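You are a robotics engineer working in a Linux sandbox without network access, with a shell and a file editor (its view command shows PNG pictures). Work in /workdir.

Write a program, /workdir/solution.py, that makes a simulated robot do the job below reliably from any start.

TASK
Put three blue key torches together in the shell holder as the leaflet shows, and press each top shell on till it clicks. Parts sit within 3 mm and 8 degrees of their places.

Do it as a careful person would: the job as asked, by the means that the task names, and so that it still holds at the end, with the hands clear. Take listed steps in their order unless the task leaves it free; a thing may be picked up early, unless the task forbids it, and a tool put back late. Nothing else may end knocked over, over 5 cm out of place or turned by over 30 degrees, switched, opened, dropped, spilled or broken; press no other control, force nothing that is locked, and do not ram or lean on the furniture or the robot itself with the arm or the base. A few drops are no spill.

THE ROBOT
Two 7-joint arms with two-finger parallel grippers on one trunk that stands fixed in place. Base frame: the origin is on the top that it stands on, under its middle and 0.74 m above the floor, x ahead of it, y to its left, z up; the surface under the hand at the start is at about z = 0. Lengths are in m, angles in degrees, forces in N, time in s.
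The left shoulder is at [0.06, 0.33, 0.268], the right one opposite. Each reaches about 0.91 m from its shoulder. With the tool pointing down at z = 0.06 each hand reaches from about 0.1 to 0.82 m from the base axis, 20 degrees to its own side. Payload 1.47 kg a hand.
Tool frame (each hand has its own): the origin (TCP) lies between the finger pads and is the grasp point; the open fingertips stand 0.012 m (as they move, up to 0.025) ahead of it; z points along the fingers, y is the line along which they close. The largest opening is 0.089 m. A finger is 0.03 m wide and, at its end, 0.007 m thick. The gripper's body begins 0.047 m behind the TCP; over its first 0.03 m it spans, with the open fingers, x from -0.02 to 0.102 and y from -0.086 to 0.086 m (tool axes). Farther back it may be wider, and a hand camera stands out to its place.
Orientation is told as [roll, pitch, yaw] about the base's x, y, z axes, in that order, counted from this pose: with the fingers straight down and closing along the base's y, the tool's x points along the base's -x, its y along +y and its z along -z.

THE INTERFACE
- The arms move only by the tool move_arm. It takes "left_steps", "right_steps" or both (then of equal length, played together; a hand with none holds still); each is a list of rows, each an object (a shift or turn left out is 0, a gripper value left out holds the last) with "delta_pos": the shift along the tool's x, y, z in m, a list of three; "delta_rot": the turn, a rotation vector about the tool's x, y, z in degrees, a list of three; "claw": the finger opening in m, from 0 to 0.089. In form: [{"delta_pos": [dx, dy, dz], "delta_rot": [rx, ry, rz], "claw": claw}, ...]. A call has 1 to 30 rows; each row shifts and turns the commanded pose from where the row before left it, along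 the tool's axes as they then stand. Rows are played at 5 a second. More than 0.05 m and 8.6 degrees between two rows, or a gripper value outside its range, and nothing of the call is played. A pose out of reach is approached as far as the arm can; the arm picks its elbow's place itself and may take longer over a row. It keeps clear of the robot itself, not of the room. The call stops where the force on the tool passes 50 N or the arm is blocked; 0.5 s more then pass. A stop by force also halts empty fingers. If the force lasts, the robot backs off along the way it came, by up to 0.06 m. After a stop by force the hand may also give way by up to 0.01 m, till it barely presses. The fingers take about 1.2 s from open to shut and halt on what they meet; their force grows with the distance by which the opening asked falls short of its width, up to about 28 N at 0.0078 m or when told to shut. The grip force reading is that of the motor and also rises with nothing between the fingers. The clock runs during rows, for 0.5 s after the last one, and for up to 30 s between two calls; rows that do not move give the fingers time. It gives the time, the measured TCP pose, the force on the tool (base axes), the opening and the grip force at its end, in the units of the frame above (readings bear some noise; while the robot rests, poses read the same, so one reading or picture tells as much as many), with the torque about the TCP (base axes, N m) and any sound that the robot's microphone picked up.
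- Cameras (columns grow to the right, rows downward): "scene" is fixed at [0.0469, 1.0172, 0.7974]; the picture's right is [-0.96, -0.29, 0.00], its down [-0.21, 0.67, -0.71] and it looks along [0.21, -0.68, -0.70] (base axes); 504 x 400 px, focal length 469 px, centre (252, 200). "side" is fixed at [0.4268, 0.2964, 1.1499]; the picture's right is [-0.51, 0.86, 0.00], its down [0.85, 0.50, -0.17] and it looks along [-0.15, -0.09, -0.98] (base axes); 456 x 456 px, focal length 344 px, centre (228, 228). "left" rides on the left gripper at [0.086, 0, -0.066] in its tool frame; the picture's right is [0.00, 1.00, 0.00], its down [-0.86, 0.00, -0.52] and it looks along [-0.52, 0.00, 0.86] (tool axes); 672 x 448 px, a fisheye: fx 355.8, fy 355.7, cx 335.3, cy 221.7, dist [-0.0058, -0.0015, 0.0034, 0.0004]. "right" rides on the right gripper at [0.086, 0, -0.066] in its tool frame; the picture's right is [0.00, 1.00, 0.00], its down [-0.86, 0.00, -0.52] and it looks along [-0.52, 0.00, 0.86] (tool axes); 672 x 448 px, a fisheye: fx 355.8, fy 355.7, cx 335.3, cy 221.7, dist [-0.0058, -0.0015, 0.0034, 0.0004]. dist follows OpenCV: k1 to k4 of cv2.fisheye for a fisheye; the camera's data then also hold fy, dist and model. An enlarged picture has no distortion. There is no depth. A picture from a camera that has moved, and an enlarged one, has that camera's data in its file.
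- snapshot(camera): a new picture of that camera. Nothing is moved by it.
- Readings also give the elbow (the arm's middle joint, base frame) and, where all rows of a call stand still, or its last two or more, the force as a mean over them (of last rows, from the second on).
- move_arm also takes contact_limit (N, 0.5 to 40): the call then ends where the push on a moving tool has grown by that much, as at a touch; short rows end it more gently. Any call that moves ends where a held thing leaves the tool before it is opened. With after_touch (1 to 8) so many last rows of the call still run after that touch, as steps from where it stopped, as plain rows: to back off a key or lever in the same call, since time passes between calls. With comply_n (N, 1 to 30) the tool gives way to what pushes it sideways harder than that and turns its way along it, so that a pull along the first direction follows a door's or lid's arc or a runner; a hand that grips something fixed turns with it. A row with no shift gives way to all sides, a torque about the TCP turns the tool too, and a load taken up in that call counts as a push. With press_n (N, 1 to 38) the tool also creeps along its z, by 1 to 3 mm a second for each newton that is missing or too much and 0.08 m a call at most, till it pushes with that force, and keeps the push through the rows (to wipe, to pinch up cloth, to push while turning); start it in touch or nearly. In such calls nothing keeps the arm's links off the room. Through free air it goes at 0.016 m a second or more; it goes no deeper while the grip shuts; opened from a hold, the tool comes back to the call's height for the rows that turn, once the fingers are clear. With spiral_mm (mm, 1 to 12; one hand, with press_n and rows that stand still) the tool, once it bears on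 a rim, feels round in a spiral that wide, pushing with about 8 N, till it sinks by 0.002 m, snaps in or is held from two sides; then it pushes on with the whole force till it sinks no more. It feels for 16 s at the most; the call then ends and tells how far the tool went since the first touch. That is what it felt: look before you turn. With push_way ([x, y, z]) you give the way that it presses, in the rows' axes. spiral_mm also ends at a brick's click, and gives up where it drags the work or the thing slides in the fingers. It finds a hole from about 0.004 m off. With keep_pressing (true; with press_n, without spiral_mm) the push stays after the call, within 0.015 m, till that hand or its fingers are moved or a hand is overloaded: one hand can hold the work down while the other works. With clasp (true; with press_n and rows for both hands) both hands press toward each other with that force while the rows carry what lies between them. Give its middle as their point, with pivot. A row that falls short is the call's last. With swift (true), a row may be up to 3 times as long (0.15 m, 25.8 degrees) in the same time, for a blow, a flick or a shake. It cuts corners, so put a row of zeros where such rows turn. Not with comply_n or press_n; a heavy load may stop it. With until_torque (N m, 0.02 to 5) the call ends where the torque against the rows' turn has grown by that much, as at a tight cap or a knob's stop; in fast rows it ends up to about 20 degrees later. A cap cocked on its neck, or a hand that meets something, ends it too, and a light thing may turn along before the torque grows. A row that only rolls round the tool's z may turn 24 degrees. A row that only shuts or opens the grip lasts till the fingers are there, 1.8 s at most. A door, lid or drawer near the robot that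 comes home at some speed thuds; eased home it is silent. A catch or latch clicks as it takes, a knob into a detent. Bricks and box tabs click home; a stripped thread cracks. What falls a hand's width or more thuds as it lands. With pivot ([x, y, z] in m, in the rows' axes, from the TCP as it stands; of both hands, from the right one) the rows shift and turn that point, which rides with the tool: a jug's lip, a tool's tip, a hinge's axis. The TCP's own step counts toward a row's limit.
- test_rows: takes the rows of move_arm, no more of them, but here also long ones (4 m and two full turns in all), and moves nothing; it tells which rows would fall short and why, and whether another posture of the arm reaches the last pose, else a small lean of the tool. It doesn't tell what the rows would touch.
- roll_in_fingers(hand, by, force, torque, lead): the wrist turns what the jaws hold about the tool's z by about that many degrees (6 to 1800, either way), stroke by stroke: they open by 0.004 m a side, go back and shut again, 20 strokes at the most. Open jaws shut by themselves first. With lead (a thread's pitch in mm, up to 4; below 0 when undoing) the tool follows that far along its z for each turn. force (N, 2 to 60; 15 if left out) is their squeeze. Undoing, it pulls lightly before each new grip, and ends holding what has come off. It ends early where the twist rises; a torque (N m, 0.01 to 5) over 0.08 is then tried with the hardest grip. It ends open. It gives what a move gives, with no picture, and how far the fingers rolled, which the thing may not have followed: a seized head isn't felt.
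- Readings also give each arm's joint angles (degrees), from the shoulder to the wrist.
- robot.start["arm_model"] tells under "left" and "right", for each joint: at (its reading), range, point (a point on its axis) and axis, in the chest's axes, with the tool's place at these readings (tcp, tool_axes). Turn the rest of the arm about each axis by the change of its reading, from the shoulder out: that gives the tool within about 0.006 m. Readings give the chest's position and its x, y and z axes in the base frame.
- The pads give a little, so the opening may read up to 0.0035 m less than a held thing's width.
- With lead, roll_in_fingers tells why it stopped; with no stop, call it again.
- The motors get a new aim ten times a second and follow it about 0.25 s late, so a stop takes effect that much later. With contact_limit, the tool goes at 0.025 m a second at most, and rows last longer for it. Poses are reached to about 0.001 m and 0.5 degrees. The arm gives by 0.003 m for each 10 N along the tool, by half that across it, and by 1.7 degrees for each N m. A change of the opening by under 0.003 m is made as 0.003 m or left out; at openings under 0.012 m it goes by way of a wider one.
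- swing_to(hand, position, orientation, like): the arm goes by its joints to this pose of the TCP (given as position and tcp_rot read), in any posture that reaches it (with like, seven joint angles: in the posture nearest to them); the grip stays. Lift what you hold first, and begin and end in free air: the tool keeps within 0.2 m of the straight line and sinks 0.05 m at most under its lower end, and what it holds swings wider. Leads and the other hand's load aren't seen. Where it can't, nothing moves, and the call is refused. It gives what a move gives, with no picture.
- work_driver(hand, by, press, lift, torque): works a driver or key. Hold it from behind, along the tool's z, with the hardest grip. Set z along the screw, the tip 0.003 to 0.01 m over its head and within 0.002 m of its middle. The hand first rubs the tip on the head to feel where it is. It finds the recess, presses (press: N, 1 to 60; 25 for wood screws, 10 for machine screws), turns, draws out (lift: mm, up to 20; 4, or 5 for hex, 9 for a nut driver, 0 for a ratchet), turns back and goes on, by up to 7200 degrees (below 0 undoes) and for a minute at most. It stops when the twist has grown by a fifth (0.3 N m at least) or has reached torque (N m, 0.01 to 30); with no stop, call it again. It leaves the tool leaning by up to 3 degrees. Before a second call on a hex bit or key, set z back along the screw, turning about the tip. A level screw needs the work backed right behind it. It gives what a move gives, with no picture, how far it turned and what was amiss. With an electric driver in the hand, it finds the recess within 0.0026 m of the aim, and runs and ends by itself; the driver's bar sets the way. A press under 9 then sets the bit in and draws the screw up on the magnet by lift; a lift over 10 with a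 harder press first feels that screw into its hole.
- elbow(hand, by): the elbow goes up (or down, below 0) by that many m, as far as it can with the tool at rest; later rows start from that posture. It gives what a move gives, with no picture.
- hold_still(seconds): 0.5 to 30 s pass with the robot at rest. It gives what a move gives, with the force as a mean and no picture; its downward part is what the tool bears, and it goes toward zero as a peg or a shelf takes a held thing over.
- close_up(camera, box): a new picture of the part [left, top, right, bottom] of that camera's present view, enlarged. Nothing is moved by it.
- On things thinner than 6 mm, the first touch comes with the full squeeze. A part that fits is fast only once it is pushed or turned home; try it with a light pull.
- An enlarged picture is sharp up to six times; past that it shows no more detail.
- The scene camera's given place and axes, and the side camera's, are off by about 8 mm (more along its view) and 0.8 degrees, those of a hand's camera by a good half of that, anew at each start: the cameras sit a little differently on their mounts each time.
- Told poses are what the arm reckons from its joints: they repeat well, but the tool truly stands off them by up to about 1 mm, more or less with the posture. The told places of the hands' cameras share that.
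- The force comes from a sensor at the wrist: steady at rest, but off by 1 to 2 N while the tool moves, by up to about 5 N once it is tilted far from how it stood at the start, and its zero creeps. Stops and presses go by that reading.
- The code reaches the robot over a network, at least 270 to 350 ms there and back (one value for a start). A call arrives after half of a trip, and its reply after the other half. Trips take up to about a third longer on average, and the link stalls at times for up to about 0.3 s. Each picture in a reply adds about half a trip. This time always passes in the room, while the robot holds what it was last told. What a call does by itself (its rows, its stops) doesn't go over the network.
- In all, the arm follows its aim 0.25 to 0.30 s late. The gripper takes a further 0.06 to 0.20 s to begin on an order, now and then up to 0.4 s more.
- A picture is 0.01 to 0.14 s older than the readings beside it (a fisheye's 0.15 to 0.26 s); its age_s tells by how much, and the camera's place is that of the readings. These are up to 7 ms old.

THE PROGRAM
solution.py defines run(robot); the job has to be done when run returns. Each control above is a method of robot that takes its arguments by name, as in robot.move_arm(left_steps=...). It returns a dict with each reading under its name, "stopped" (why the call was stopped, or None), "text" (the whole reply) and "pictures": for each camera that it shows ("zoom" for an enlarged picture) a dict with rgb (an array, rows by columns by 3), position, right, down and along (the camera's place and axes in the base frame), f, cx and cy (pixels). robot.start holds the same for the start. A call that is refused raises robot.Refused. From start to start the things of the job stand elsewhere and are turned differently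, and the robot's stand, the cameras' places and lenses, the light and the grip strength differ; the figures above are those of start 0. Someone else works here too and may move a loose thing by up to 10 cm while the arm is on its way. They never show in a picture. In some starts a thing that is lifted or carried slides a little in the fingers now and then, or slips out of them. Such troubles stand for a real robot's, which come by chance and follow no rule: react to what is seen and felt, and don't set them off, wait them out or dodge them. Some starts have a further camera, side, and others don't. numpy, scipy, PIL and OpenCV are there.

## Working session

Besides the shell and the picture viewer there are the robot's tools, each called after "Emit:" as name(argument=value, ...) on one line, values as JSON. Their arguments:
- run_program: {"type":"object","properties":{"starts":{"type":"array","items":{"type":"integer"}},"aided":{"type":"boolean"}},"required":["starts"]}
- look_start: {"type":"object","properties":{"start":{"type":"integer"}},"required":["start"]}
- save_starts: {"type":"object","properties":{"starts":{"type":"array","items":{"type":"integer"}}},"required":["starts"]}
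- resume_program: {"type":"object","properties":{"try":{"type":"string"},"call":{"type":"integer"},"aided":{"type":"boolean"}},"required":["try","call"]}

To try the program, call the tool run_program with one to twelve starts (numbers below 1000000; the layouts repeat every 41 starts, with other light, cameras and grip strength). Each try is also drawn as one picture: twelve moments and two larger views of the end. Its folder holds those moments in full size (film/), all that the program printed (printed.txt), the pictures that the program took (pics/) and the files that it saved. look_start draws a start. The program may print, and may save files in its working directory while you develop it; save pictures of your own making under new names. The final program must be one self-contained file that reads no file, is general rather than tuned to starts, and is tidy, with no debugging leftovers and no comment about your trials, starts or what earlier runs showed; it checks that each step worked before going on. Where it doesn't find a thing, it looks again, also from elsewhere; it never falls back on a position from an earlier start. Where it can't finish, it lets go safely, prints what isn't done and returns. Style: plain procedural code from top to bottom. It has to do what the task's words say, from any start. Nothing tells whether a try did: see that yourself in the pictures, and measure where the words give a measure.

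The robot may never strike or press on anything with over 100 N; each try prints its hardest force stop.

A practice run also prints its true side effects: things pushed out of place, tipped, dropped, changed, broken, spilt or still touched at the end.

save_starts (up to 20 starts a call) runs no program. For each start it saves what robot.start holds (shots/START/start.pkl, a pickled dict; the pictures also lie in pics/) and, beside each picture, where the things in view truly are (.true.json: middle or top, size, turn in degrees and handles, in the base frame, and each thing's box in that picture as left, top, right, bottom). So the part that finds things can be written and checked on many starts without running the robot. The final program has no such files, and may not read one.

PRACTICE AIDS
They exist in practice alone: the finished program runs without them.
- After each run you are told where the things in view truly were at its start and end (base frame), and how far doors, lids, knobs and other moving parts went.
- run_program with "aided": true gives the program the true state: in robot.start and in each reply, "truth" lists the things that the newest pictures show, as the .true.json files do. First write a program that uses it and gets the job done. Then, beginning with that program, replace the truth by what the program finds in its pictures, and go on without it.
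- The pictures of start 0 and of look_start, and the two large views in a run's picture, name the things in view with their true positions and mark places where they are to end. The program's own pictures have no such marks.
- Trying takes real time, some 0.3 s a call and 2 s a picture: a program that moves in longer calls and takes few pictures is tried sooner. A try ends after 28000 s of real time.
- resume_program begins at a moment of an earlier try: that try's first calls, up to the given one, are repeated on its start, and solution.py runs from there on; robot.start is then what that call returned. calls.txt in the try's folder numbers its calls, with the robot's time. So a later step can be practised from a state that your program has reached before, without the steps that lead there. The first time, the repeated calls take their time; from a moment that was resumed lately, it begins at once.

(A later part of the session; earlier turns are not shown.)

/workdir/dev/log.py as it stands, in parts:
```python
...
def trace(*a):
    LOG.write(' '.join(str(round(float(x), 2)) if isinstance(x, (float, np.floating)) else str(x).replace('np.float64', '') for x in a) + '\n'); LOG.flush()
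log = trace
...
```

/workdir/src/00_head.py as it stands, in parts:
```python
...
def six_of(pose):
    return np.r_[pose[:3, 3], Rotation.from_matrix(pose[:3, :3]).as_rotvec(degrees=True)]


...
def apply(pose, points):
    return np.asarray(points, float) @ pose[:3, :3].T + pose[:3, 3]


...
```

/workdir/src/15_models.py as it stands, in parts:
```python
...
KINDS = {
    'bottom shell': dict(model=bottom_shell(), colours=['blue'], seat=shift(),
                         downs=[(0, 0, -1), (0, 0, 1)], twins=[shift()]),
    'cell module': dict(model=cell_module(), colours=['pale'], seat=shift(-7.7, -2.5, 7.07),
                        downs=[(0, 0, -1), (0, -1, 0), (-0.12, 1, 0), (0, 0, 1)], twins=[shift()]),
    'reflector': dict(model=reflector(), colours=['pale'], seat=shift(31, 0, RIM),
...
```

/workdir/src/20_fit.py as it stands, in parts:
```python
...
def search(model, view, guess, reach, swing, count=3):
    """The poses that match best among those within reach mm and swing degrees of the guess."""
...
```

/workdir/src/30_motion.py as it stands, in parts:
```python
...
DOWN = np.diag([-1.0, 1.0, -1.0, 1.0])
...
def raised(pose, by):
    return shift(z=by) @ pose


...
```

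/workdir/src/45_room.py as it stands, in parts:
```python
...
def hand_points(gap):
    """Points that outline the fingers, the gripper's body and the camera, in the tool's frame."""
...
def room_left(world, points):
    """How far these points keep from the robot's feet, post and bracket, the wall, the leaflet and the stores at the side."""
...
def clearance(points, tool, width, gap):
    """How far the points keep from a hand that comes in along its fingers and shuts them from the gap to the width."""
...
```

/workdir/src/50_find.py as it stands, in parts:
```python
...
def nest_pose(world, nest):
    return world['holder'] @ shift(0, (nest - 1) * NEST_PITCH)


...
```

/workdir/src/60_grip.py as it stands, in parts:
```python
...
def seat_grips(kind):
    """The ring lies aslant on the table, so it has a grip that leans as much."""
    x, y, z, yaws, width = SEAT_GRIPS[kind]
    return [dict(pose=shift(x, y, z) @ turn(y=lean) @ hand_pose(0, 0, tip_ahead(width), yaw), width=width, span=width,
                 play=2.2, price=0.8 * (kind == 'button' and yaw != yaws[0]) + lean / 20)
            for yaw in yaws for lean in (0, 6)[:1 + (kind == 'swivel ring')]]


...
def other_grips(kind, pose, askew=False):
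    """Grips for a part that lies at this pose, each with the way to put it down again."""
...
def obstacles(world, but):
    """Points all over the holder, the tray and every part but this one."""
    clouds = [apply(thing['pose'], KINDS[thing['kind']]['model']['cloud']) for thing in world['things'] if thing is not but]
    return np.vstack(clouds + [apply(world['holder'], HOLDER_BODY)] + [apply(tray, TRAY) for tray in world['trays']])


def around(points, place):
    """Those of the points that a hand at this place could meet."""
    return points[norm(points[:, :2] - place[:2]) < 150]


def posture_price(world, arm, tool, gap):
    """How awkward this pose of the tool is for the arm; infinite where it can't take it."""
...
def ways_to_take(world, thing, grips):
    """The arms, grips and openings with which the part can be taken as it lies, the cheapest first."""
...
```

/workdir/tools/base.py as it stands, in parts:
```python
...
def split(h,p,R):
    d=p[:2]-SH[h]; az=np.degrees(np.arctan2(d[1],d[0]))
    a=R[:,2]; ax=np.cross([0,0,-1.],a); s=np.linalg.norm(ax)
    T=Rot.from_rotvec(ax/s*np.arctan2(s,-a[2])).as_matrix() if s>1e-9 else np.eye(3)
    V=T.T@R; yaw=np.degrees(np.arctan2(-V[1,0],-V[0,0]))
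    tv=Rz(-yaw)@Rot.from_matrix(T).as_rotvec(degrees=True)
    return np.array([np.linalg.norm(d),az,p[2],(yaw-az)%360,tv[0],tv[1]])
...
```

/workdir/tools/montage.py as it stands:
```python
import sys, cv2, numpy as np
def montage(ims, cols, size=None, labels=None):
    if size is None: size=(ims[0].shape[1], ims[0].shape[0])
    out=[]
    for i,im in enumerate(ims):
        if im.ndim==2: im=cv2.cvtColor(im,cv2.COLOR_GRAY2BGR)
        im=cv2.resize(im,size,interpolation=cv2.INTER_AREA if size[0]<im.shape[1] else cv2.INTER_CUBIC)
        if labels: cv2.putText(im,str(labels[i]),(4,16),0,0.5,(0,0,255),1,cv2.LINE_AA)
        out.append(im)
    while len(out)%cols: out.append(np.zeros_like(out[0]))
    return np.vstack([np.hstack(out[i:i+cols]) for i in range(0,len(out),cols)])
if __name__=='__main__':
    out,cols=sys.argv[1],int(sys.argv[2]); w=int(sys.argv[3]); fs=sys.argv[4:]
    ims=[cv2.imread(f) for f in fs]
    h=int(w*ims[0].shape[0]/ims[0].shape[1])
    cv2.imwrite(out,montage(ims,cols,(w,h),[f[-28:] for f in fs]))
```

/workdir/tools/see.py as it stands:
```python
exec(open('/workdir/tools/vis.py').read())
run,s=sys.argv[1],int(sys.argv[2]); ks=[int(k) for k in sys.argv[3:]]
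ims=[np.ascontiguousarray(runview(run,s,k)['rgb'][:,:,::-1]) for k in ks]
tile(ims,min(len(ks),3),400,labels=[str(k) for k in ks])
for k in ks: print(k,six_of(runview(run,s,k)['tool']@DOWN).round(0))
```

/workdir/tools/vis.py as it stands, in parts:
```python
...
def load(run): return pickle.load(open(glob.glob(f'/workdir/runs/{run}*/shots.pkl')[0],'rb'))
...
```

Emit:
run_program(starts=[33,34])

```text
start 33: the program ran to its end; ended at 287 s after 125 calls; force stops 0; side effects: none; picture: runs/093_start33/film.png
truly, at the start (base frame, m): bottom shell middle [0.139, 0.168, 0.01], turned 106.0 degrees; cell module middle [0.217, 0.081, 0.009], turned 77.0 degrees; lamp reflector middle [0.263, -0.311, 0.011], turned -41.0 degrees; large button middle [0.566, 0.46, 0.004], turned -69.0 degrees; swivel ring middle [0.289, -0.056, 0.013], turned -9.0 degrees; bottom shell middle [0.37, 0.335, 0.01], turned 33.0 degrees; cell module middle [0.543, 0.548, 0.009], turned 134.0 degrees; lamp reflector middle [0.361, -0.123, 0.013], turned 32.0 degrees; large button middle [0.203, 0.149, 0.004], turned -120.0 degrees; swivel ring middle [0.28, -0.111, 0.013], turned -9.0 degrees; bottom shell middle [0.357, 0.427, 0.01], turned -174.0 degrees; cell module middle [0.29, 0.314, 0.009], turned -83.0 degrees; lamp reflector middle [0.139, 0.03, 0.012], turned -90.0 degrees; large button middle [0.239, 0.188, 0.004], turned -130.0 degrees; swivel ring middle [0.272, -0.166, 0.013], turned -9.0 degrees; top shell middle [0.375, -0.263, 0.008], turned 22.0 degrees
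truly, at the end (base frame, m): bottom shell middle [0.139, 0.168, 0.01], turned 106.0 degrees; cell module middle [0.217, 0.081, 0.009], turned 77.0 degrees; lamp reflector middle [0.263, -0.311, 0.011], turned -41.0 degrees; large button middle [0.566, 0.46, 0.004], turned -69.0 degrees; swivel ring middle [0.289, -0.056, 0.013], turned -9.0 degrees; bottom shell middle [0.37, 0.335, 0.01], turned 33.0 degrees; cell module middle [0.543, 0.548, 0.009], turned 134.0 degrees; lamp reflector middle [0.361, -0.123, 0.013], turned 32.0 degrees; large button middle [0.203, 0.149, 0.004], turned -120.0 degrees; swivel ring middle [0.28, -0.111, 0.013], turned -9.0 degrees; bottom shell middle [0.357, 0.427, 0.01], turned -174.0 degrees; cell module middle [0.29, 0.314, 0.009], turned -83.0 degrees; lamp reflector middle [0.139, 0.03, 0.012], turned -90.0 degrees; large button middle [0.239, 0.188, 0.004], turned -130.0 degrees; swivel ring middle [0.272, -0.166, 0.013], turned -9.0 degrees; top shell middle [0.375, -0.263, 0.008], turned 22.0 degrees
{'bottom shell': 3, 'cell module': 3, 'reflector': 2, 'button': 3, 'swivel ring': 3, 'top shell': 3}

start 34: the program ran to its end; ended at 196 s after 88 calls; force stops 0; side effects: none; picture: runs/093_start34/film.png
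truly, at the start (base frame, m): bottom shell middle [0.365, 0.649, 0.01], turned -10.0 degrees; cell module middle [0.146, 0.27, 0.009], turned 176.0 degrees; lamp reflector middle [0.216, 0.165, 0.012], turned 74.0 degrees; large button middle [0.456, 0.485, 0.004], turned 54.0 degrees; swivel ring middle [0.198, 0.087, 0.013], turned -21.0 degrees; bottom shell middle [0.347, 0.468, 0.01], turned -16.0 degrees; cell module middle [0.218, 0.366, 0.009], turned -174.0 degrees; lamp reflector middle [0.473, 0.162, 0.012], turned -31.0 degrees; large button middle [0.461, 0.439, 0.004], turned -166.0 degrees; swivel ring middle [0.178, 0.034, 0.013], turned -21.0 degrees; bottom shell middle [0.108, 0.581, 0.01], turned 149.0 degrees; cell module middle [0.248, 0.422, 0.009], turned 64.0 degrees; lamp reflector middle [0.217, -0.114, 0.011], turned -118.0 degrees; large button middle [0.427, 0.716, 0.004], turned 114.0 degrees; swivel ring middle [0.159, -0.018, 0.013], turned -21.0 degrees; top shell middle [0.469, 0.251, 0.008], turned 100.0 degrees
truly, at the end (base frame, m): bottom shell middle [0.365, 0.649, 0.01], turned -10.0 degrees; cell module middle [0.146, 0.27, 0.009], turned 176.0 degrees; lamp reflector middle [0.216, 0.165, 0.012], turned 74.0 degrees; swivel ring middle [0.198, 0.087, 0.013], turned -21.0 degrees; bottom shell middle [0.347, 0.468, 0.01], turned -16.0 degrees; cell module middle [0.218, 0.366, 0.009], turned -174.0 degrees; lamp reflector middle [0.473, 0.162, 0.012], turned -31.0 degrees; swivel ring middle [0.178, 0.034, 0.013], turned -21.0 degrees; bottom shell middle [0.108, 0.581, 0.01], turned 149.0 degrees; cell module middle [0.248, 0.422, 0.009], turned 64.0 degrees; lamp reflector middle [0.217, -0.114, 0.011], turned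 -118.0 degrees; swivel ring middle [0.159, -0.018, 0.013], turned -21.0 degrees; top shell middle [0.469, 0.251, 0.008], turned 100.0 degrees; top shell middle [0.543, -0.008, 0.008], turned 137.0 degrees; top shell middle [0.506, -0.115, 0.008], turned 159.0 degrees; parts rest middle [0.201, 0.026, 0.009], turned -111.0 degrees
{'bottom shell': 3, 'cell module': 3, 'reflector': 3, 'button': 3, 'swivel ring': 3, 'top shell': 3}
```

```bash
cd /workdir; cat runs/093_start33/log.txt | cut -c1-220; ls runs/093_start33 runs/093_start34
```

```text
  unwind first left [-175.6, 6.7, 171.4, 105.7, -0.5, 81.0, 175.4] [445.12   4.8  340.3  354.6   -0.5    0.1 ]
      >> None ['left hand out of reach, approached as far as the arm can: row 1 (row 1: joint 1, 7 at its end (1 is at the shoulder); short by 0.029 m and 1.0 degrees']
[0] [1] [2] holder 0.8
[3] sight right 180 [384.84 118.17  13.08  -0.4   -0.6    0.22] 0.81
[4] sight right 250 [386.45 122.08  12.6    0.21  -0.13   0.49] 0.83
  unwind right None [-20.2, 52.1, 68.4, 101.5, -20.2, 70.6, -105.4] [567.76  32.22 113.6  306.07  -0.    31.  ]
[5] sight right 290 [386.39 121.57  13.83   0.75  -0.35   0.2 ] 0.85
[6] sight right 180 [385.9  119.91  13.11  -0.28  -0.58   0.57] 0.83
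[7] sight right 110 [386.01 118.03  13.72  -0.59  -0.04   0.44] 0.84
[8] sight right 70 [380.81 120.22  13.53  -0.42   0.64   0.33] 0.81
calibrated right [-0.48 -2.13  5.29 -0.11 -0.52  0.39 -0.93  5.06 -7.12  0.09 -0.19 -0.36] 0.41
[9] pads [ 0.38 -0.79 -0.14  0.34] 0.61
calibrated right [ 1.28  0.5   0.21  0.14 -0.32 -0.06  0.01 -0.03 -0.14  0.06 -0.04  0.01] 0.41
[10] sight left 180 [386.13 117.19  15.48  -0.19   0.02   0.17] 0.82
[11] sight left 250 [390.39 123.71  12.8   -0.11  -0.17   0.41] 0.84
[12] sight left 290 [387.24 122.95  16.02   0.06  -0.37   0.4 ] 0.83
[13] sight left 180 [387.75 114.84  12.42  -0.13  -0.04   0.23] 0.82
[14] sight left 110 [382.47 113.42  13.37  -0.19   0.33   0.18] 0.79
[15] sight left 70 [380.6  119.27  15.84   0.08   0.19   0.16] 0.82
calibrated left [-1.52  2.77  7.6  -0.17 -0.07  0.05  0.14 -0.07  0.61 -0.14  0.01  0.34] 0.26
[16] pads [-0.14 -0.22 -0.33  0.25] 0.59
calibrated left [ 0.34 -0.45  0.26 -0.1  -0.09 -0.04 -0.01  0.   -0.2   0.02  0.02  0.02] 0.26
holder [384.35 120.23   8.15  -0.05   0.03   0.2 ] leaflet [526.  79.   0.   0.   0.   3.] wall 745.0
[17] [18] identify blue [369.56 333.99] [('bott', (0.7)), ('bott', (0.13)), ('bott', (0.13)), ('top ', (0.33)), ('top ', (0.18)), ('top ', (0.17))]
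  found bottom shell [371.32 331.73   1.67   0.1   -0.13  33.17] 33.17 0.7
[19] identify pale [285.46 316.47] [('cell', (0.71)), ('cell', (0.41)), ('cell', (0.15)), ('refl', (0.44)), ('refl', (0.44)), ('refl', (0.39))]
  found cell module [290.45 313.62   0.44   1.87  -1.58 -82.27] -82.28 0.71
[20] identify blue [356.91 430.98] [('bott', (0.68)), ('bott', (0.68)), ('bott', (0.12)), ('top ', (0.36)), ('top ', (0.17)), ('top ', (0.17))]
  found bottom shell [ 356.06  429.36    1.5    -0.4    -0.17 -173.7 ] -173.7 0.68
[21] identify pink [239.83 188.07] [('butt', (0.62)), ('butt', (0.23)), ('butt', (0.19))]
  found button [ 238.7   187.55    0.08    0.03   -0.58 -129.88] -129.88 0.62
[22] identify pink [204.68 149.11] [('butt', (0.58)), ('butt', (0.24)), ('butt', (0.2))]
  found button [ 203.3   148.09    0.24    0.58   -0.52 -119.46] -119.46 0.58
[23] identify pink [563.46 459.91] [('butt', (0.77)), ('butt', (0.29)), ('butt', (0.19))]
  found button [564.93 462.35  -0.82   0.36   0.02 -68.1 ] -68.1 0.77
[24] identify pale [220.69  74.28] [('cell', (0.69)), ('cell', (0.3)), ('cell', (0.17)), ('refl', (0.31)), ('refl', (0.23)), ('refl', (0.16))]
[25] identify blue [137.27 168.48] [('bott', (0.69)), ('bott', (0.13)), ('bott', (0.1)), ('top ', (0.4)), ('top ', (0.17)), ('top ', (0.13))]
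  found bottom shell [143.31 168.12   1.79   0.31  -0.16 106.2 ] 106.2 0.69
[26] identify pale [549.89 553.23] [('cell', (0.76)), ('cell', (0.39)), ('cell', (0.34)), ('refl', (0.24)), ('refl', (0.12)), ('refl', (0.12))]
  found cell module [540.89 549.22  -0.61   0.06  -0.05 134.15] 134.15 0.76
[27] [28] [29] identify pale [218.97  78.14] [('cell', (0.8)), ('cell', (0.53)), ('cell', (0.45)), ('refl', (0.29)), ('refl', (0.27)), ('refl', (0.14))]
  found cell module [217.53  81.22  -0.11   0.31  -0.02  77.08] 77.08 0.8
[30] identify pale [138.14  29.2 ] [('cell', (0.17)), ('cell', (0.13)), ('cell', (0.11)), ('refl', (0.67)), ('refl', (0.21)), ('refl', (0.17))]
  found reflector [138.56  30.18   9.9  -10.37 -10.83 -89.05] -89.54 0.67
[31] identify tray [299.15 -94.19] [('swiv', (0.51)), ('swiv', (0.44)), ('swiv', (0.43)), ('swiv', (0.37)), ('swiv', (0.27)), ('swiv', (0.21)), ('swiv', (0.21)), ('swiv', (0.21))]
  found swivel ring [ 272.73 -166.4    11.3     3.75   -0.06   -7.94] -7.94 0.51
  found swivel ring [289.93 -55.    11.16   0.04  -0.06  -2.56] -2.56 0.44
  found swivel ring [ 281.39 -110.09   11.67    4.28   -0.44   -2.35] -2.36 0.43
[32] [33] [34] identify blue [454.11 -77.83] [('bott', (0.15)), ('bott', (0.09)), ('bott', (0.09)), ('top ', (0.85)), ('top ', (0.13)), ('top ', (0.11))]
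  found top shell [451.32 -81.05 -15.04   0.93   0.43  -0.82] -0.82 0.85
[35] identify pale [ 370.05 -121.68] [('cell', (0.18)), ('cell', (0.17)), ('cell', (0.14)), ('refl', (0.26)), ('refl', (0.22)), ('refl', (0.22))]
[36] identify pale [ 398.34 -256.31] [('cell', (0.14)), ('cell', (0.13)), ('cell', (0.12)), ('refl', (0.2)), ('refl', (0.15)), ('refl', (0.14))]
[37] identify blue [ 375.27 -260.39] [('bott', (0.14)), ('bott', (0.07)), ('bott', (0.07)), ('top ', (0.67)), ('top ', (0.15)), ('top ', (0.13))]
  found top shell [ 375.54 -264.42  -15.68    1.7     0.68   21.73] 21.73 0.67
[38] identify blue [ 603.6  -250.14] [('bott', (0.12)), ('bott', (0.08)), ('bott', (0.07)), ('top ', (0.77)), ('top ', (0.21)), ('top ', (0.09))]
  found top shell [ 604.23 -250.7   -15.83   -0.08    0.29  141.79] 141.79 0.77
[39] [40] [41] identify pale [ 262.86 -312.07] [('cell', (0.18)), ('cell', (0.14)), ('cell', (0.13)), ('refl', (0.77)), ('refl', (0.2)), ('refl', (0.19))]
  found reflector [ 262.79 -310.24   10.4    -5.29  -12.87  -41.15] -41.3 0.77
[42] identify pale [ 368.98 -116.43] [('cell', (0.16)), ('cell', (0.16)), ('cell', (0.12)), ('refl', (0.27)), ('refl', (0.17)), ('refl', (0.11))]
[43] [44] identify pale [ 368.69 -122.08] [('cell', (0.19)), ('cell', (0.15)), ('cell', (0.14)), ('refl', (0.3)), ('refl', (0.23)), ('refl', (0.19))]
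[45] [46] identify pale [ 369.64 -120.96] [('cell', (0.2)), ('cell', (0.15)), ('cell', (0.14)), ('refl', (0.24)), ('refl', (0.24)), ('refl', (0.2))]
[47] [48] [49]   unwind left None [-133.4, -35.0, 62.8, 125.6, 15.0, 42.8, 29.3] [400.  55. 330. 230.   0.  35.]
[50] [51] [52] [53] [54] identify pale [ 369.37 -117.98] [('cell', (0.19)), ('cell', (0.15)), ('cell', (0.13)), ('refl', (0.26)), ('refl', (0.19)), ('refl', (0.18))]
[55] [56] identify pale [ 367.98 -122.11] [('cell', (0.18)), ('cell', (0.15)), ('cell', (0.14)), ('refl', (0.26)), ('refl', (0.19)), ('refl', (0.18))]
[57] [58] identify pale [ 369.53 -120.29] [('cell', (0.16)), ('cell', (0.14)), ('cell', (0.13)), ('refl', (0.26)), ('refl', (0.2)), ('refl', (0.16))]
=== saved at call 125 cpu 45.75
runs/093_start33:
calls.txt
film
film.png
log.txt
meta.pkl
pics
printed.txt
solution.py
world_125.pkl

runs/093_start34:
calls.txt
film
film.png
log.txt
meta.pkl
pics
printed.txt
solution.py
world_88.pkl
```

```bash
cd /workdir; cat runs/093_start34/log.txt | cut -c1-200 | grep -v identify | tail -30; cat /tmp/cov.py; cat dev/cover.py
```

```text
[10] sight left 180 [378.59 272.78   2.5    0.29   0.1    0.49] 0.8
[11] sight left 250 [381.67 262.01   6.49  -0.28   0.4    0.19] 0.82
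  unwind left None [-63.6, -24.6, 103.4, 132.7, -1.8, 59.8, 125.1] [439.83 -44.21 107.56 310.78   0.    31.  ]
[12] sight left 290 [382.73 263.63   1.92  -0.29   0.04   0.39] 0.8
[13] sight left 180 [377.88 273.49   7.27   0.35  -0.05   0.19] 0.8
[14] sight left 110 [382.32 277.42   5.61   0.38  -0.32   0.26] 0.82
[15] sight left 70 [388.97 273.99   2.46   0.17  -0.4    0.41] 0.8
calibrated left [-0.51 -5.14 -5.75  0.26  0.44  0.3  -0.12  0.16  0.25  0.2   0.1   0.43] 0.18
[16] pads [-0.28 -0.56  0.3   0.23] 0.55
calibrated left [ 0.85 -0.19 -0.34 -0.06 -0.2  -0.09 -0.03 -0.02  0.22  0.05  0.06  0.04] 0.23
holder [384.74 269.48   8.28  -0.06   0.01   0.18] leaflet [517.  370.    0.    0.    0.    1.5] wall 745.0
  found top shell [472.91 250.71 -14.22  -0.84   0.78 100.32] 100.33 0.69
  found reflector [474.06 161.91  11.77  -3.48 -13.11 -30.18] -30.33 0.77
  found button [ 460.94  438.24    0.18    0.59   -2.31 -166.67] -166.68 0.6
  found bottom shell [345.63 463.77   0.94  -0.07   0.1  -15.43] -15.43 0.61
  found button [456.04 485.35  -0.14   0.24   0.28  54.45] 54.45 0.73
  found cell module [ 217.78  364.28   -0.96   -0.15   -0.31 -174.18] -174.18 0.8
  found cell module [247.8  421.32  -0.95   0.12   0.18  64.39] 64.39 0.81
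  found reflector [216.38 162.81  10.73   9.06 -11.79  73.73] 74.09 0.78
  found cell module [146.33 268.18  -0.5    0.06   0.24 176.18] 176.18 0.75
  found top shell [547.44  -5.47 -14.46  -0.63   0.69 137.18] 137.18 0.74
  found swivel ring [160.05 -21.09  11.9   -0.21  -0.49 -19.85] -19.85 0.54
  found swivel ring [179.68  31.72  11.87  -0.26  -0.08 -20.2 ] -20.2 0.52
  found bottom shell [363.38 644.6    1.09  -0.29  -0.56 -10.09] -10.09 0.66
  found bottom shell [109.68 582.03   0.95   0.32   0.26 149.34] 149.34 0.62
  found swivel ring [198.95  86.94  12.56   1.26   1.6  -17.25] -17.24 0.45
  found reflector [ 217.16 -114.64   10.58  -13.81   -8.31 -116.96] -117.59 0.73
  found button [427.15 715.61   0.     0.87   1.31 114.09] 114.1 0.83
  found top shell [ 507.22 -113.41  -15.34   -1.3     1.81  159.68] 159.7 0.77
=== saved at call 88 cpu 37.81
exec(open('/workdir/tools/vis.py').read())
import time
seed=int(sys.argv[1]); rng=np.random.default_rng(seed)
ws=pickle.load(open('/tmp/firstworlds.pkl','rb'))
keys=[k for k in ws if k>=123]
for n in range(int(sys.argv[2])):
    w=dict(ws[keys[rng.integers(len(keys))]]); 
    for a in w['arms']: a['parked']=False; a['failed']=[]
    kind=['reflector', 'button', 'cell module', 'top shell', 'button', 'bottom shell'][n%6]
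    while True:
        p=np.array([rng.uniform(25,630),w['holder'][1,3]+rng.uniform(-480,480),0])
        t=dict(kind=kind,pose=shift(*p)@turn(z=rng.uniform(0,360))@lying(kind,KINDS[kind]['downs'][0]))
        r=room_left(w,points_of(t))
        if 13<r<35 and p[0]>300: break
    w['things']=[t]; t0=time.time()
    ways=ways_to_take(w,t,other_grips(kind,t['pose'],True))
    rel=(p-w['leaflet'][:3,3])[:2].round()
    if ways:
        b=ways[0]; pl=polar(b['arm'],t['pose']@b['pose'])
        print(kind[:4],p[:2].round(),rel,'room',round(r),'n',len(ways),'price',round(b['price'],1),b['arm']['hand'],'lean',round(pl[5]),'skew',b['skew'],b['width'],'r',round(pl[0]),'cpu',round(time.time()-t0,1),flush=True)
    else: print(kind[:4],p[:2].round(),rel,'room',round(r),'NONE',round(yaw_of(t['pose'])),flush=True)

def run(robot):
    world = resumed(robot)
    for arm in world['arms']:
        note(arm, robot.start); arm['aim'] = arm['pose']; arm['parked'] = False
        move(arm, [at_height(arm['pose'], HIGH + 10)], claw=WIDEST)
    rng = np.random.default_rng(5)
    LOG2 = open('cover.txt', 'w')
    for n in range(72):
        kind = ['reflector', 'button', 'cell module', 'button', 'top shell', 'button', 'cell module', 'bottom shell'][n % 8]
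        while True:
            p = np.array([rng.uniform(20, 200), rng.uniform(-480, 480), 0])
            thing = dict(kind=kind, pose=shift(*p) @ turn(z=rng.uniform(0, 360)) @ lying(kind, KINDS[kind]['downs'][0]))
            r = room_left(world, points_of(thing))
            if (15 if abs(p[1]) < 150 else 22) < r < 36 and norm(p) > 72: break
        world['things'] = [thing]
        c0, t0 = CALLS[0], time.process_time()
        ways = ways_to_take(world, thing, other_grips(kind, thing['pose'], True))
        found = next((w for w in ways[:60] if allowed(world, thing, w)), None)
        LOG2.write('%s at %s room %d yaw %d: ways %d calls %d cpu %.0f -> %s\n' % (kind[:4], p[:2].round(), r, yaw_of(thing['pose']), len(ways), CALLS[0] - c0, time.process_time() - t0,
            found and (found['arm']['hand'], polar(found['arm'], thing['pose'] @ found['pose']).round().astype(int).tolist(), found['width'], 'skew', found['skew'], float(round(found['price'], 1)))))
        LOG2.flush()
```

```bash
cd /workdir; python tools/see.py 093 33 35 42 44 46 54 56 58 31 32
```

```text
35 [430.  20. 329. -43.  15. 135.]
42 [ 356. -279.  329.   29.    2. -167.]
44 [ 231.  -85.  330.   22.   11. -124.]
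46 [ 430.  -21.  329.   42.   15. -135.]
54 [ 396. -323.  327.   24.    9. -138.]
56 [293. -89. 331.  17.  15. -94.]
58 [ 485.  -60.  330.   34.   24. -106.]
31 [230.  85. 330. -22.  11. 123.]
32 [ 454.  607.  329.   44.   13. -139.]
```

View /workdir/v/m.png

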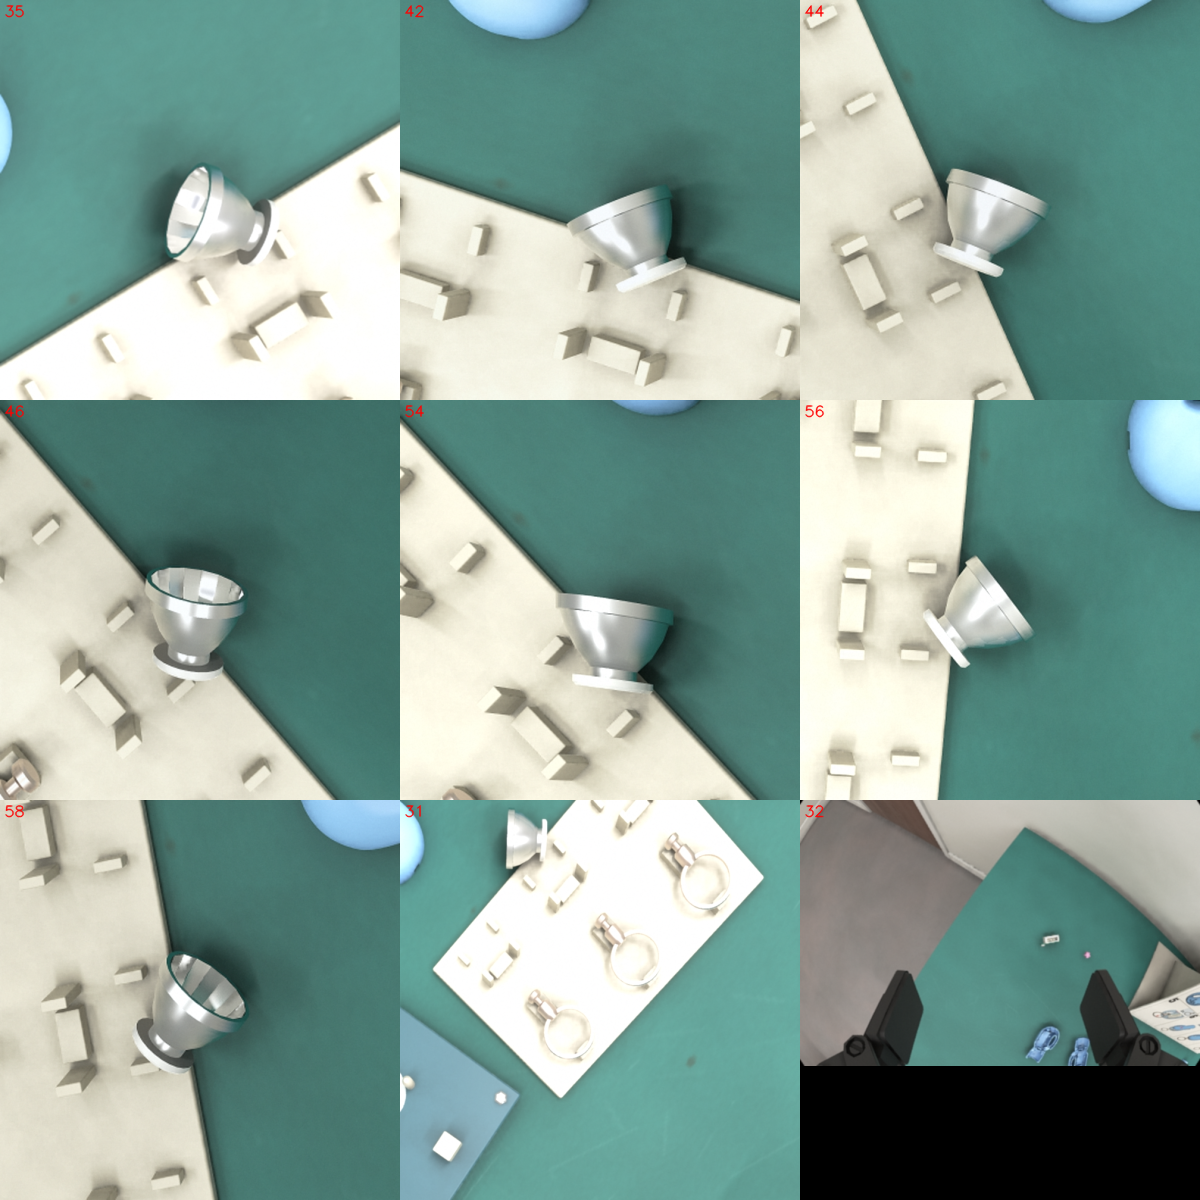

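```bash
cd /workdir; cat > /tmp/a34.py <<'E'
exec(open('/workdir/tools/vis.py').read())
import time
w=pickle.load(open('/workdir/runs/093_start34/world_88.pkl','rb'))
for a in w['arms']: a['parked']=False
t=[t for t in w['things'] if t['kind']=='top shell'][0]
print(six_of(t['pose']), six_of(w['leaflet']))
w['things']=[t]
for nest in range(3):
    for kind in KINDS:
        if kind!='top shell' or nest!=1 and len(sys.argv)>1:
            w['things'].append(dict(kind=kind,pose=nest_pose(w,nest)@KINDS[kind]['seat'],nest=nest))
near=around(obstacles(w,t),t['pose'][:3,3])
for g in seat_grips('top shell')+[g for g in other_grips('top shell',t['pose'])][:20]:
    tool=t['pose']@g['pose']
    print(g['width'],six_of(tool@DOWN).round(0),round(g['price'],1),[(round(clearance(near,raised(tool,l),g['width'],g['span']+s),1),round(room_left(w,apply(raised(tool,l),hand_points(g['span']+s))),1)) for s in (12,6,3) for l in (0,2)],[round(posture_price(w,a,tool,g['span']+3),1) for a in w['arms']])
ways=ways_to_take(w,t,other_grips('top shell',t['pose'],True))
print(len(ways))
for b in ways[:10]:
    print(b['arm']['hand'],round(b['price'],1),b['width'],round(b['span'],1),round(b['gap'],1),six_of(t['pose']@b['pose']@DOWN).round(0))
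E
python /tmp/a34.py 1 2>&1 | sed 's/np.float64//g'; tail -30 runs/092_start34/calls.txt | cut -c1-150; grep -c test_rows runs/092_start34/calls.txt
```

```text
[472.91 250.71 -14.22  -0.84   0.78 100.32] [517.  370.    0.    0.    0.    1.5]
44.4 [472. 238.  26.  -1.   1. 100.] 0.0 [((-4.4), (4.7)), ((-3.9), (5.7)), ((-4.4), (6.3)), ((-3.9), (7.3)), ((-4.1), (7.1)), ((-3.9), (8.1))] [(2.6), inf]
44.4 [472. 238.  26.  -1.  -1. -80.] 0.0 [((-4.4), (4.7)), ((-3.9), (5.7)), ((-4.4), (6.3)), ((-3.9), (7.3)), ((-4.1), (7.1)), ((-3.9), (8.1))] [(2.6), inf]
44.4 [472. 238.  25.   0.   0. 100.] 0.4 [((-4.4), (4.0)), ((-4.4), (5.0)), ((-4.4), (5.5)), ((-4.4), (6.5)), ((-4.1), (6.3)), ((-4.1), (7.3))] [(2.7), (3.7)]
44.4 [472. 238.  25.  -0.   0. -80.] 0.4 [((-4.4), (4.0)), ((-4.4), (5.0)), ((-4.4), (5.5)), ((-4.4), (6.5)), ((-4.1), (6.3)), ((-4.1), (7.3))] [(2.7), (3.7)]
44.4 [473. 232.  28. -10.   9. 100.] 0.9 [((-4.4), (7.0)), ((-3.1), (8.0)), ((-4.4), (8.5)), ((-3.1), (9.5)), ((-4.1), (9.3)), ((-3.1), (10.3))] [(2.1), inf]
44.4 [473. 232.  28.  -8. -10. -79.] 0.9 [((-4.4), (7.0)), ((-3.1), (8.0)), ((-4.4), (8.5)), ((-3.1), (9.5)), ((-4.1), (9.3)), ((-3.1), (10.3))] [(2.1), inf]
44.4 [471. 243.  28.  11.  -9. 100.] 1.0 [((-3.7), (3.0)), ((-3.1), (4.0)), ((-3.1), (4.6)), ((-3.1), (5.6)), ((-3.1), (5.4)), ((-3.1), (6.4))] [(2.9), (2.9)]
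44.4 [471. 243.  28.   8.  10. -79.] 1.0 [((-3.7), (3.0)), ((-3.1), (4.0)), ((-3.1), (4.6)), ((-3.1), (5.6)), ((-3.1), (5.4)), ((-3.1), (6.4))] [(2.9), (2.9)]
44.4 [470. 248.  25.   0.   0. 100.] 1.1 [((-5.1), (5.3)), ((-4.9), (6.3)), ((-3.1), (6.8)), ((-3.1), (7.8)), ((-3.1), (7.6)), ((-3.1), (8.6))] [(2.5), inf]
44.4 [470. 248.  25.  -0.   0. -80.] 1.1 [((-5.1), (5.3)), ((-4.9), (6.3)), ((-3.1), (6.8)), ((-3.1), (7.8)), ((-3.1), (7.6)), ((-3.1), (8.6))] [(2.5), inf]
44.4 [474. 228.  25.   0.   0. 100.] 1.2 [((-5.8), (2.6)), ((-5.0), (3.6)), ((-4.4), (4.2)), ((-4.4), (5.2)), ((-4.1), (5.0)), ((-4.1), (6.0))] [(3.0), (3.0)]
44.4 [474. 228.  25.  -0.   0. -80.] 1.2 [((-5.8), (2.6)), ((-5.0), (3.6)), ((-4.4), (4.2)), ((-4.4), (5.2)), ((-4.1), (5.0)), ((-4.1), (6.0))] [(3.0), (3.0)]
44.4 [473. 235.  29. -16.  13.  99.] 1.2 [((-3.3), (7.8)), ((-3.1), (8.8)), ((-3.3), (9.3)), ((-3.1), (10.3)), ((-3.3), (10.1)), ((-3.1), (11.1))] [(2.0), inf]
44.4 [473. 235.  29. -13. -15. -79.] 1.2 [((-3.3), (7.8)), ((-3.1), (8.8)), ((-3.3), (9.3)), ((-3.1), (10.3)), ((-3.3), (10.1)), ((-3.1), (11.1))] [(2.0), inf]
44.4 [471. 241.  29.  16. -13.  99.] 1.3 [((-3.1), (1.4)), ((-3.0), (2.4)), ((-3.1), (3.0)), ((-3.0), (4.0)), ((-3.1), (3.8)), ((-3.0), (4.8))] [(6.2), (6.2)]
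44.4 [471. 241.  29.  12.  15. -79.] 1.3 [((-3.1), (1.4)), ((-3.0), (2.4)), ((-3.1), (3.0)), ((-3.0), (4.0)), ((-3.1), (3.8)), ((-3.0), (4.8))] [(6.2), (6.2)]
44.4 [472. 237.  29. -21.  18.  99.] 1.5 [((-3.1), (7.3)), ((-3.1), (8.3)), ((-3.1), (8.9)), ((-3.1), (9.9)), ((-3.1), (9.7)), ((-3.1), (10.7))] [(2.1), inf]
44.4 [472. 237.  29. -17. -20. -78.] 1.5 [((-3.1), (7.3)), ((-3.1), (8.3)), ((-3.1), (8.9)), ((-3.1), (9.9)), ((-3.1), (9.7)), ((-3.1), (10.7))] [(2.1), inf]
44.4 [472. 238.  29.  21. -17.  99.] 1.6 [((-3.1), (-0.5)), ((-2.3), (0.5)), ((-3.1), (1.1)), ((-2.3), (2.1)), ((-3.1), (2.0)), ((-2.3), (3.0))] [(6.6), (6.6)]
44.4 [472. 238.  29.  17.  20. -78.] 1.6 [((-3.1), (-0.5)), ((-2.3), (0.5)), ((-3.1), (1.1)), ((-2.3), (2.1)), ((-3.1), (2.0)), ((-2.3), (3.0))] [(6.6), (6.6)]
44.4 [472. 240.  29. -26.  22.  98.] 1.8 [((-3.1), (6.5)), ((-3.0), (7.5)), ((-3.1), (8.1)), ((-3.0), (9.1)), ((-3.1), (8.9)), ((-3.0), (9.9))] [(2.2), inf]
44.4 [472. 240.  29. -21. -25. -78.] 1.8 [((-3.1), (6.5)), ((-3.0), (7.5)), ((-3.1), (8.1)), ((-3.0), (9.1)), ((-3.1), (8.9)), ((-3.0), (9.9))] [(2.2), inf]
1
left 35.2 44.4 75.2 81.2 [481. 233.  29.  -1.   1. -30.]
533 1116.8 s move_arm
534 1117.2 s snapshot
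535 1117.8 s close_up
536 1125.3 s test_rows
537 1131.0 s move_arm
538 1131.3 s close_up
539 1134.7 s move_arm
540 1136.6 s move_arm
541 1138.2 s move_arm
542 1140.6 s move_arm
543 1141.7 s move_arm
544 1142.9 s move_arm
545 1144.7 s move_arm
546 1152.7 s move_arm
547 1153.0 s snapshot
548 1153.6 s close_up
549 1162.0 s move_arm
550 1162.4 s snapshot
551 1163.0 s close_up
552 1171.6 s move_arm
553 1172.0 s snapshot
554 1172.5 s close_up
555 1178.8 s move_arm
556 1179.1 s close_up
557 1182.4 s move_arm
558 1182.8 s close_up
559 1185.9 s move_arm
560 1189.1 s move_arm
561 1190.2 s move_arm
562 1191.3 s move_arm
3
```

```bash
cd /workdir; python - <<'E'
import glob,re
rows=[]
for f in sorted(glob.glob('runs/0[7-9]*/log.txt')):
    L=open(f).read().split('\n')
    for i,l in enumerate(L):
        m=re.search(r'(bottom shell|cell module|reflector|button|swivel ring|top shell) to \d (\w+) price ([\d.]+) relay',l)
        if m and float(m.group(3))>6:
            out=[]
            for l2 in L[i+1:i+60]:
                if '=== saved' in l2: break
                for w in ('GRIP FAILED','LOST','laid','FELL SHORT','STOP FAILED'):
                    if w in l2: out.append(w)
            rows.append((float(m.group(3)),f.split('/')[1],m.group(1),out))
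for r in sorted(rows): print(r)
E
grep -l "NO WAY" runs/0[7-9]*/log.txt
```

```text
(6.11, '089_start132', 'cell module', ['GRIP FAILED'])
(6.16, '086_start134', 'reflector', ['laid'])
(6.22, '091_start29', 'cell module', ['GRIP FAILED'])
(6.26, '077_start89', 'swivel ring', [])
(6.28, '077_start89', 'swivel ring', ['GRIP FAILED'])
(6.38, '091_start142', 'cell module', ['laid'])
(6.45, '091_start29', 'cell module', ['laid'])
(6.49, '077_start95', 'cell module', ['laid'])
(6.5, '086_start133', 'reflector', ['laid'])
(6.51, '077_start95', 'button', ['FELL SHORT', 'FELL SHORT', 'FELL SHORT', 'FELL SHORT', 'FELL SHORT'])
(6.69, '074_start91', 'button', ['laid'])
(6.71, '091_start29', 'cell module', ['FELL SHORT'])
(6.85, '091_start142', 'cell module', ['laid'])
(6.91, '077_start86', 'cell module', ['laid'])
(6.91, '089_start135', 'top shell', [])
(6.92, '077_start95', 'cell module', ['laid'])
(6.94, '083_start129', 'cell module', ['laid'])
(7.08, '077_start86', 'top shell', ['laid'])
(7.09, '083_start129', 'cell module', ['FELL SHORT', 'LOST'])
(7.14, '089_start132', 'cell module', ['GRIP FAILED'])
(7.29, '082_start95', 'swivel ring', ['laid'])
(7.6, '081_start95', 'swivel ring', ['GRIP FAILED'])
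(7.67, '079_start92', 'cell module', ['laid'])
(7.72, '089_start132', 'cell module', ['GRIP FAILED'])
(8.12, '086_start132', 'reflector', ['laid'])
(8.31, '083_start127', 'top shell', ['laid'])
(8.46, '083_start126', 'top shell', ['laid'])
(8.55, '089_start132', 'cell module', [])
(8.85, '089_start132', 'cell module', ['GRIP FAILED'])
(8.91, '091_start142', 'cell module', ['laid'])
(9.68, '081_start95', 'swivel ring', ['GRIP FAILED'])
(9.78, '089_start24', 'top shell', ['LOST'])
(9.81, '089_start132', 'cell module', ['laid'])
(10.17, '091_start29', 'cell module', ['laid'])
(10.2, '081_start95', 'swivel ring', [])
(10.28, '081_start95', 'swivel ring', ['GRIP FAILED'])
(10.34, '086_start132', 'button', ['GRIP FAILED'])
(10.77, '074_start91', 'button', ['GRIP FAILED'])
(10.94, '077_start83', 'reflector', [])
(11.09, '089_start132', 'reflector', ['laid'])
(11.36, '091_start28', 'button', ['laid'])
(11.54, '082_start95', 'swivel ring', [])
(11.7, '074_start91', 'button', [])
(12.05, '078_start92', 'cell module', ['GRIP FAILED'])
(12.14, '077_start92', 'swivel ring', ['laid'])
(12.3, '089_start135', 'button', ['laid'])
(12.39, '078_start92', 'cell module', [])
(12.71, '089_start132', 'button', ['laid'])
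(12.83, '086_start132', 'button', [])
(13.09, '091_start142', 'bottom shell', ['laid'])
(14.7, '082_start95', 'swivel ring', ['GRIP FAILED'])
(14.96, '083_start129', 'top shell', [])
(15.32, '083_start129', 'top shell', ['FELL SHORT', 'STOP FAILED', 'LOST'])
(15.45, '077_start86', 'cell module', ['laid'])
(16.26, '086_start130', 'top shell', ['laid'])
(16.44, '083_start129', 'top shell', [])
(17.55, '077_start83', 'reflector', ['laid'])
(19.29, '077_start95', 'cell module', ['laid'])
(26.35, '091_start137', 'top shell', ['laid'])
runs/077_start92/log.txt
runs/077_start95/log.txt
runs/080_start95/log.txt
runs/083_start129/log.txt
runs/086_start132/log.txt
runs/086_start135/log.txt
runs/089_start135/log.txt
```

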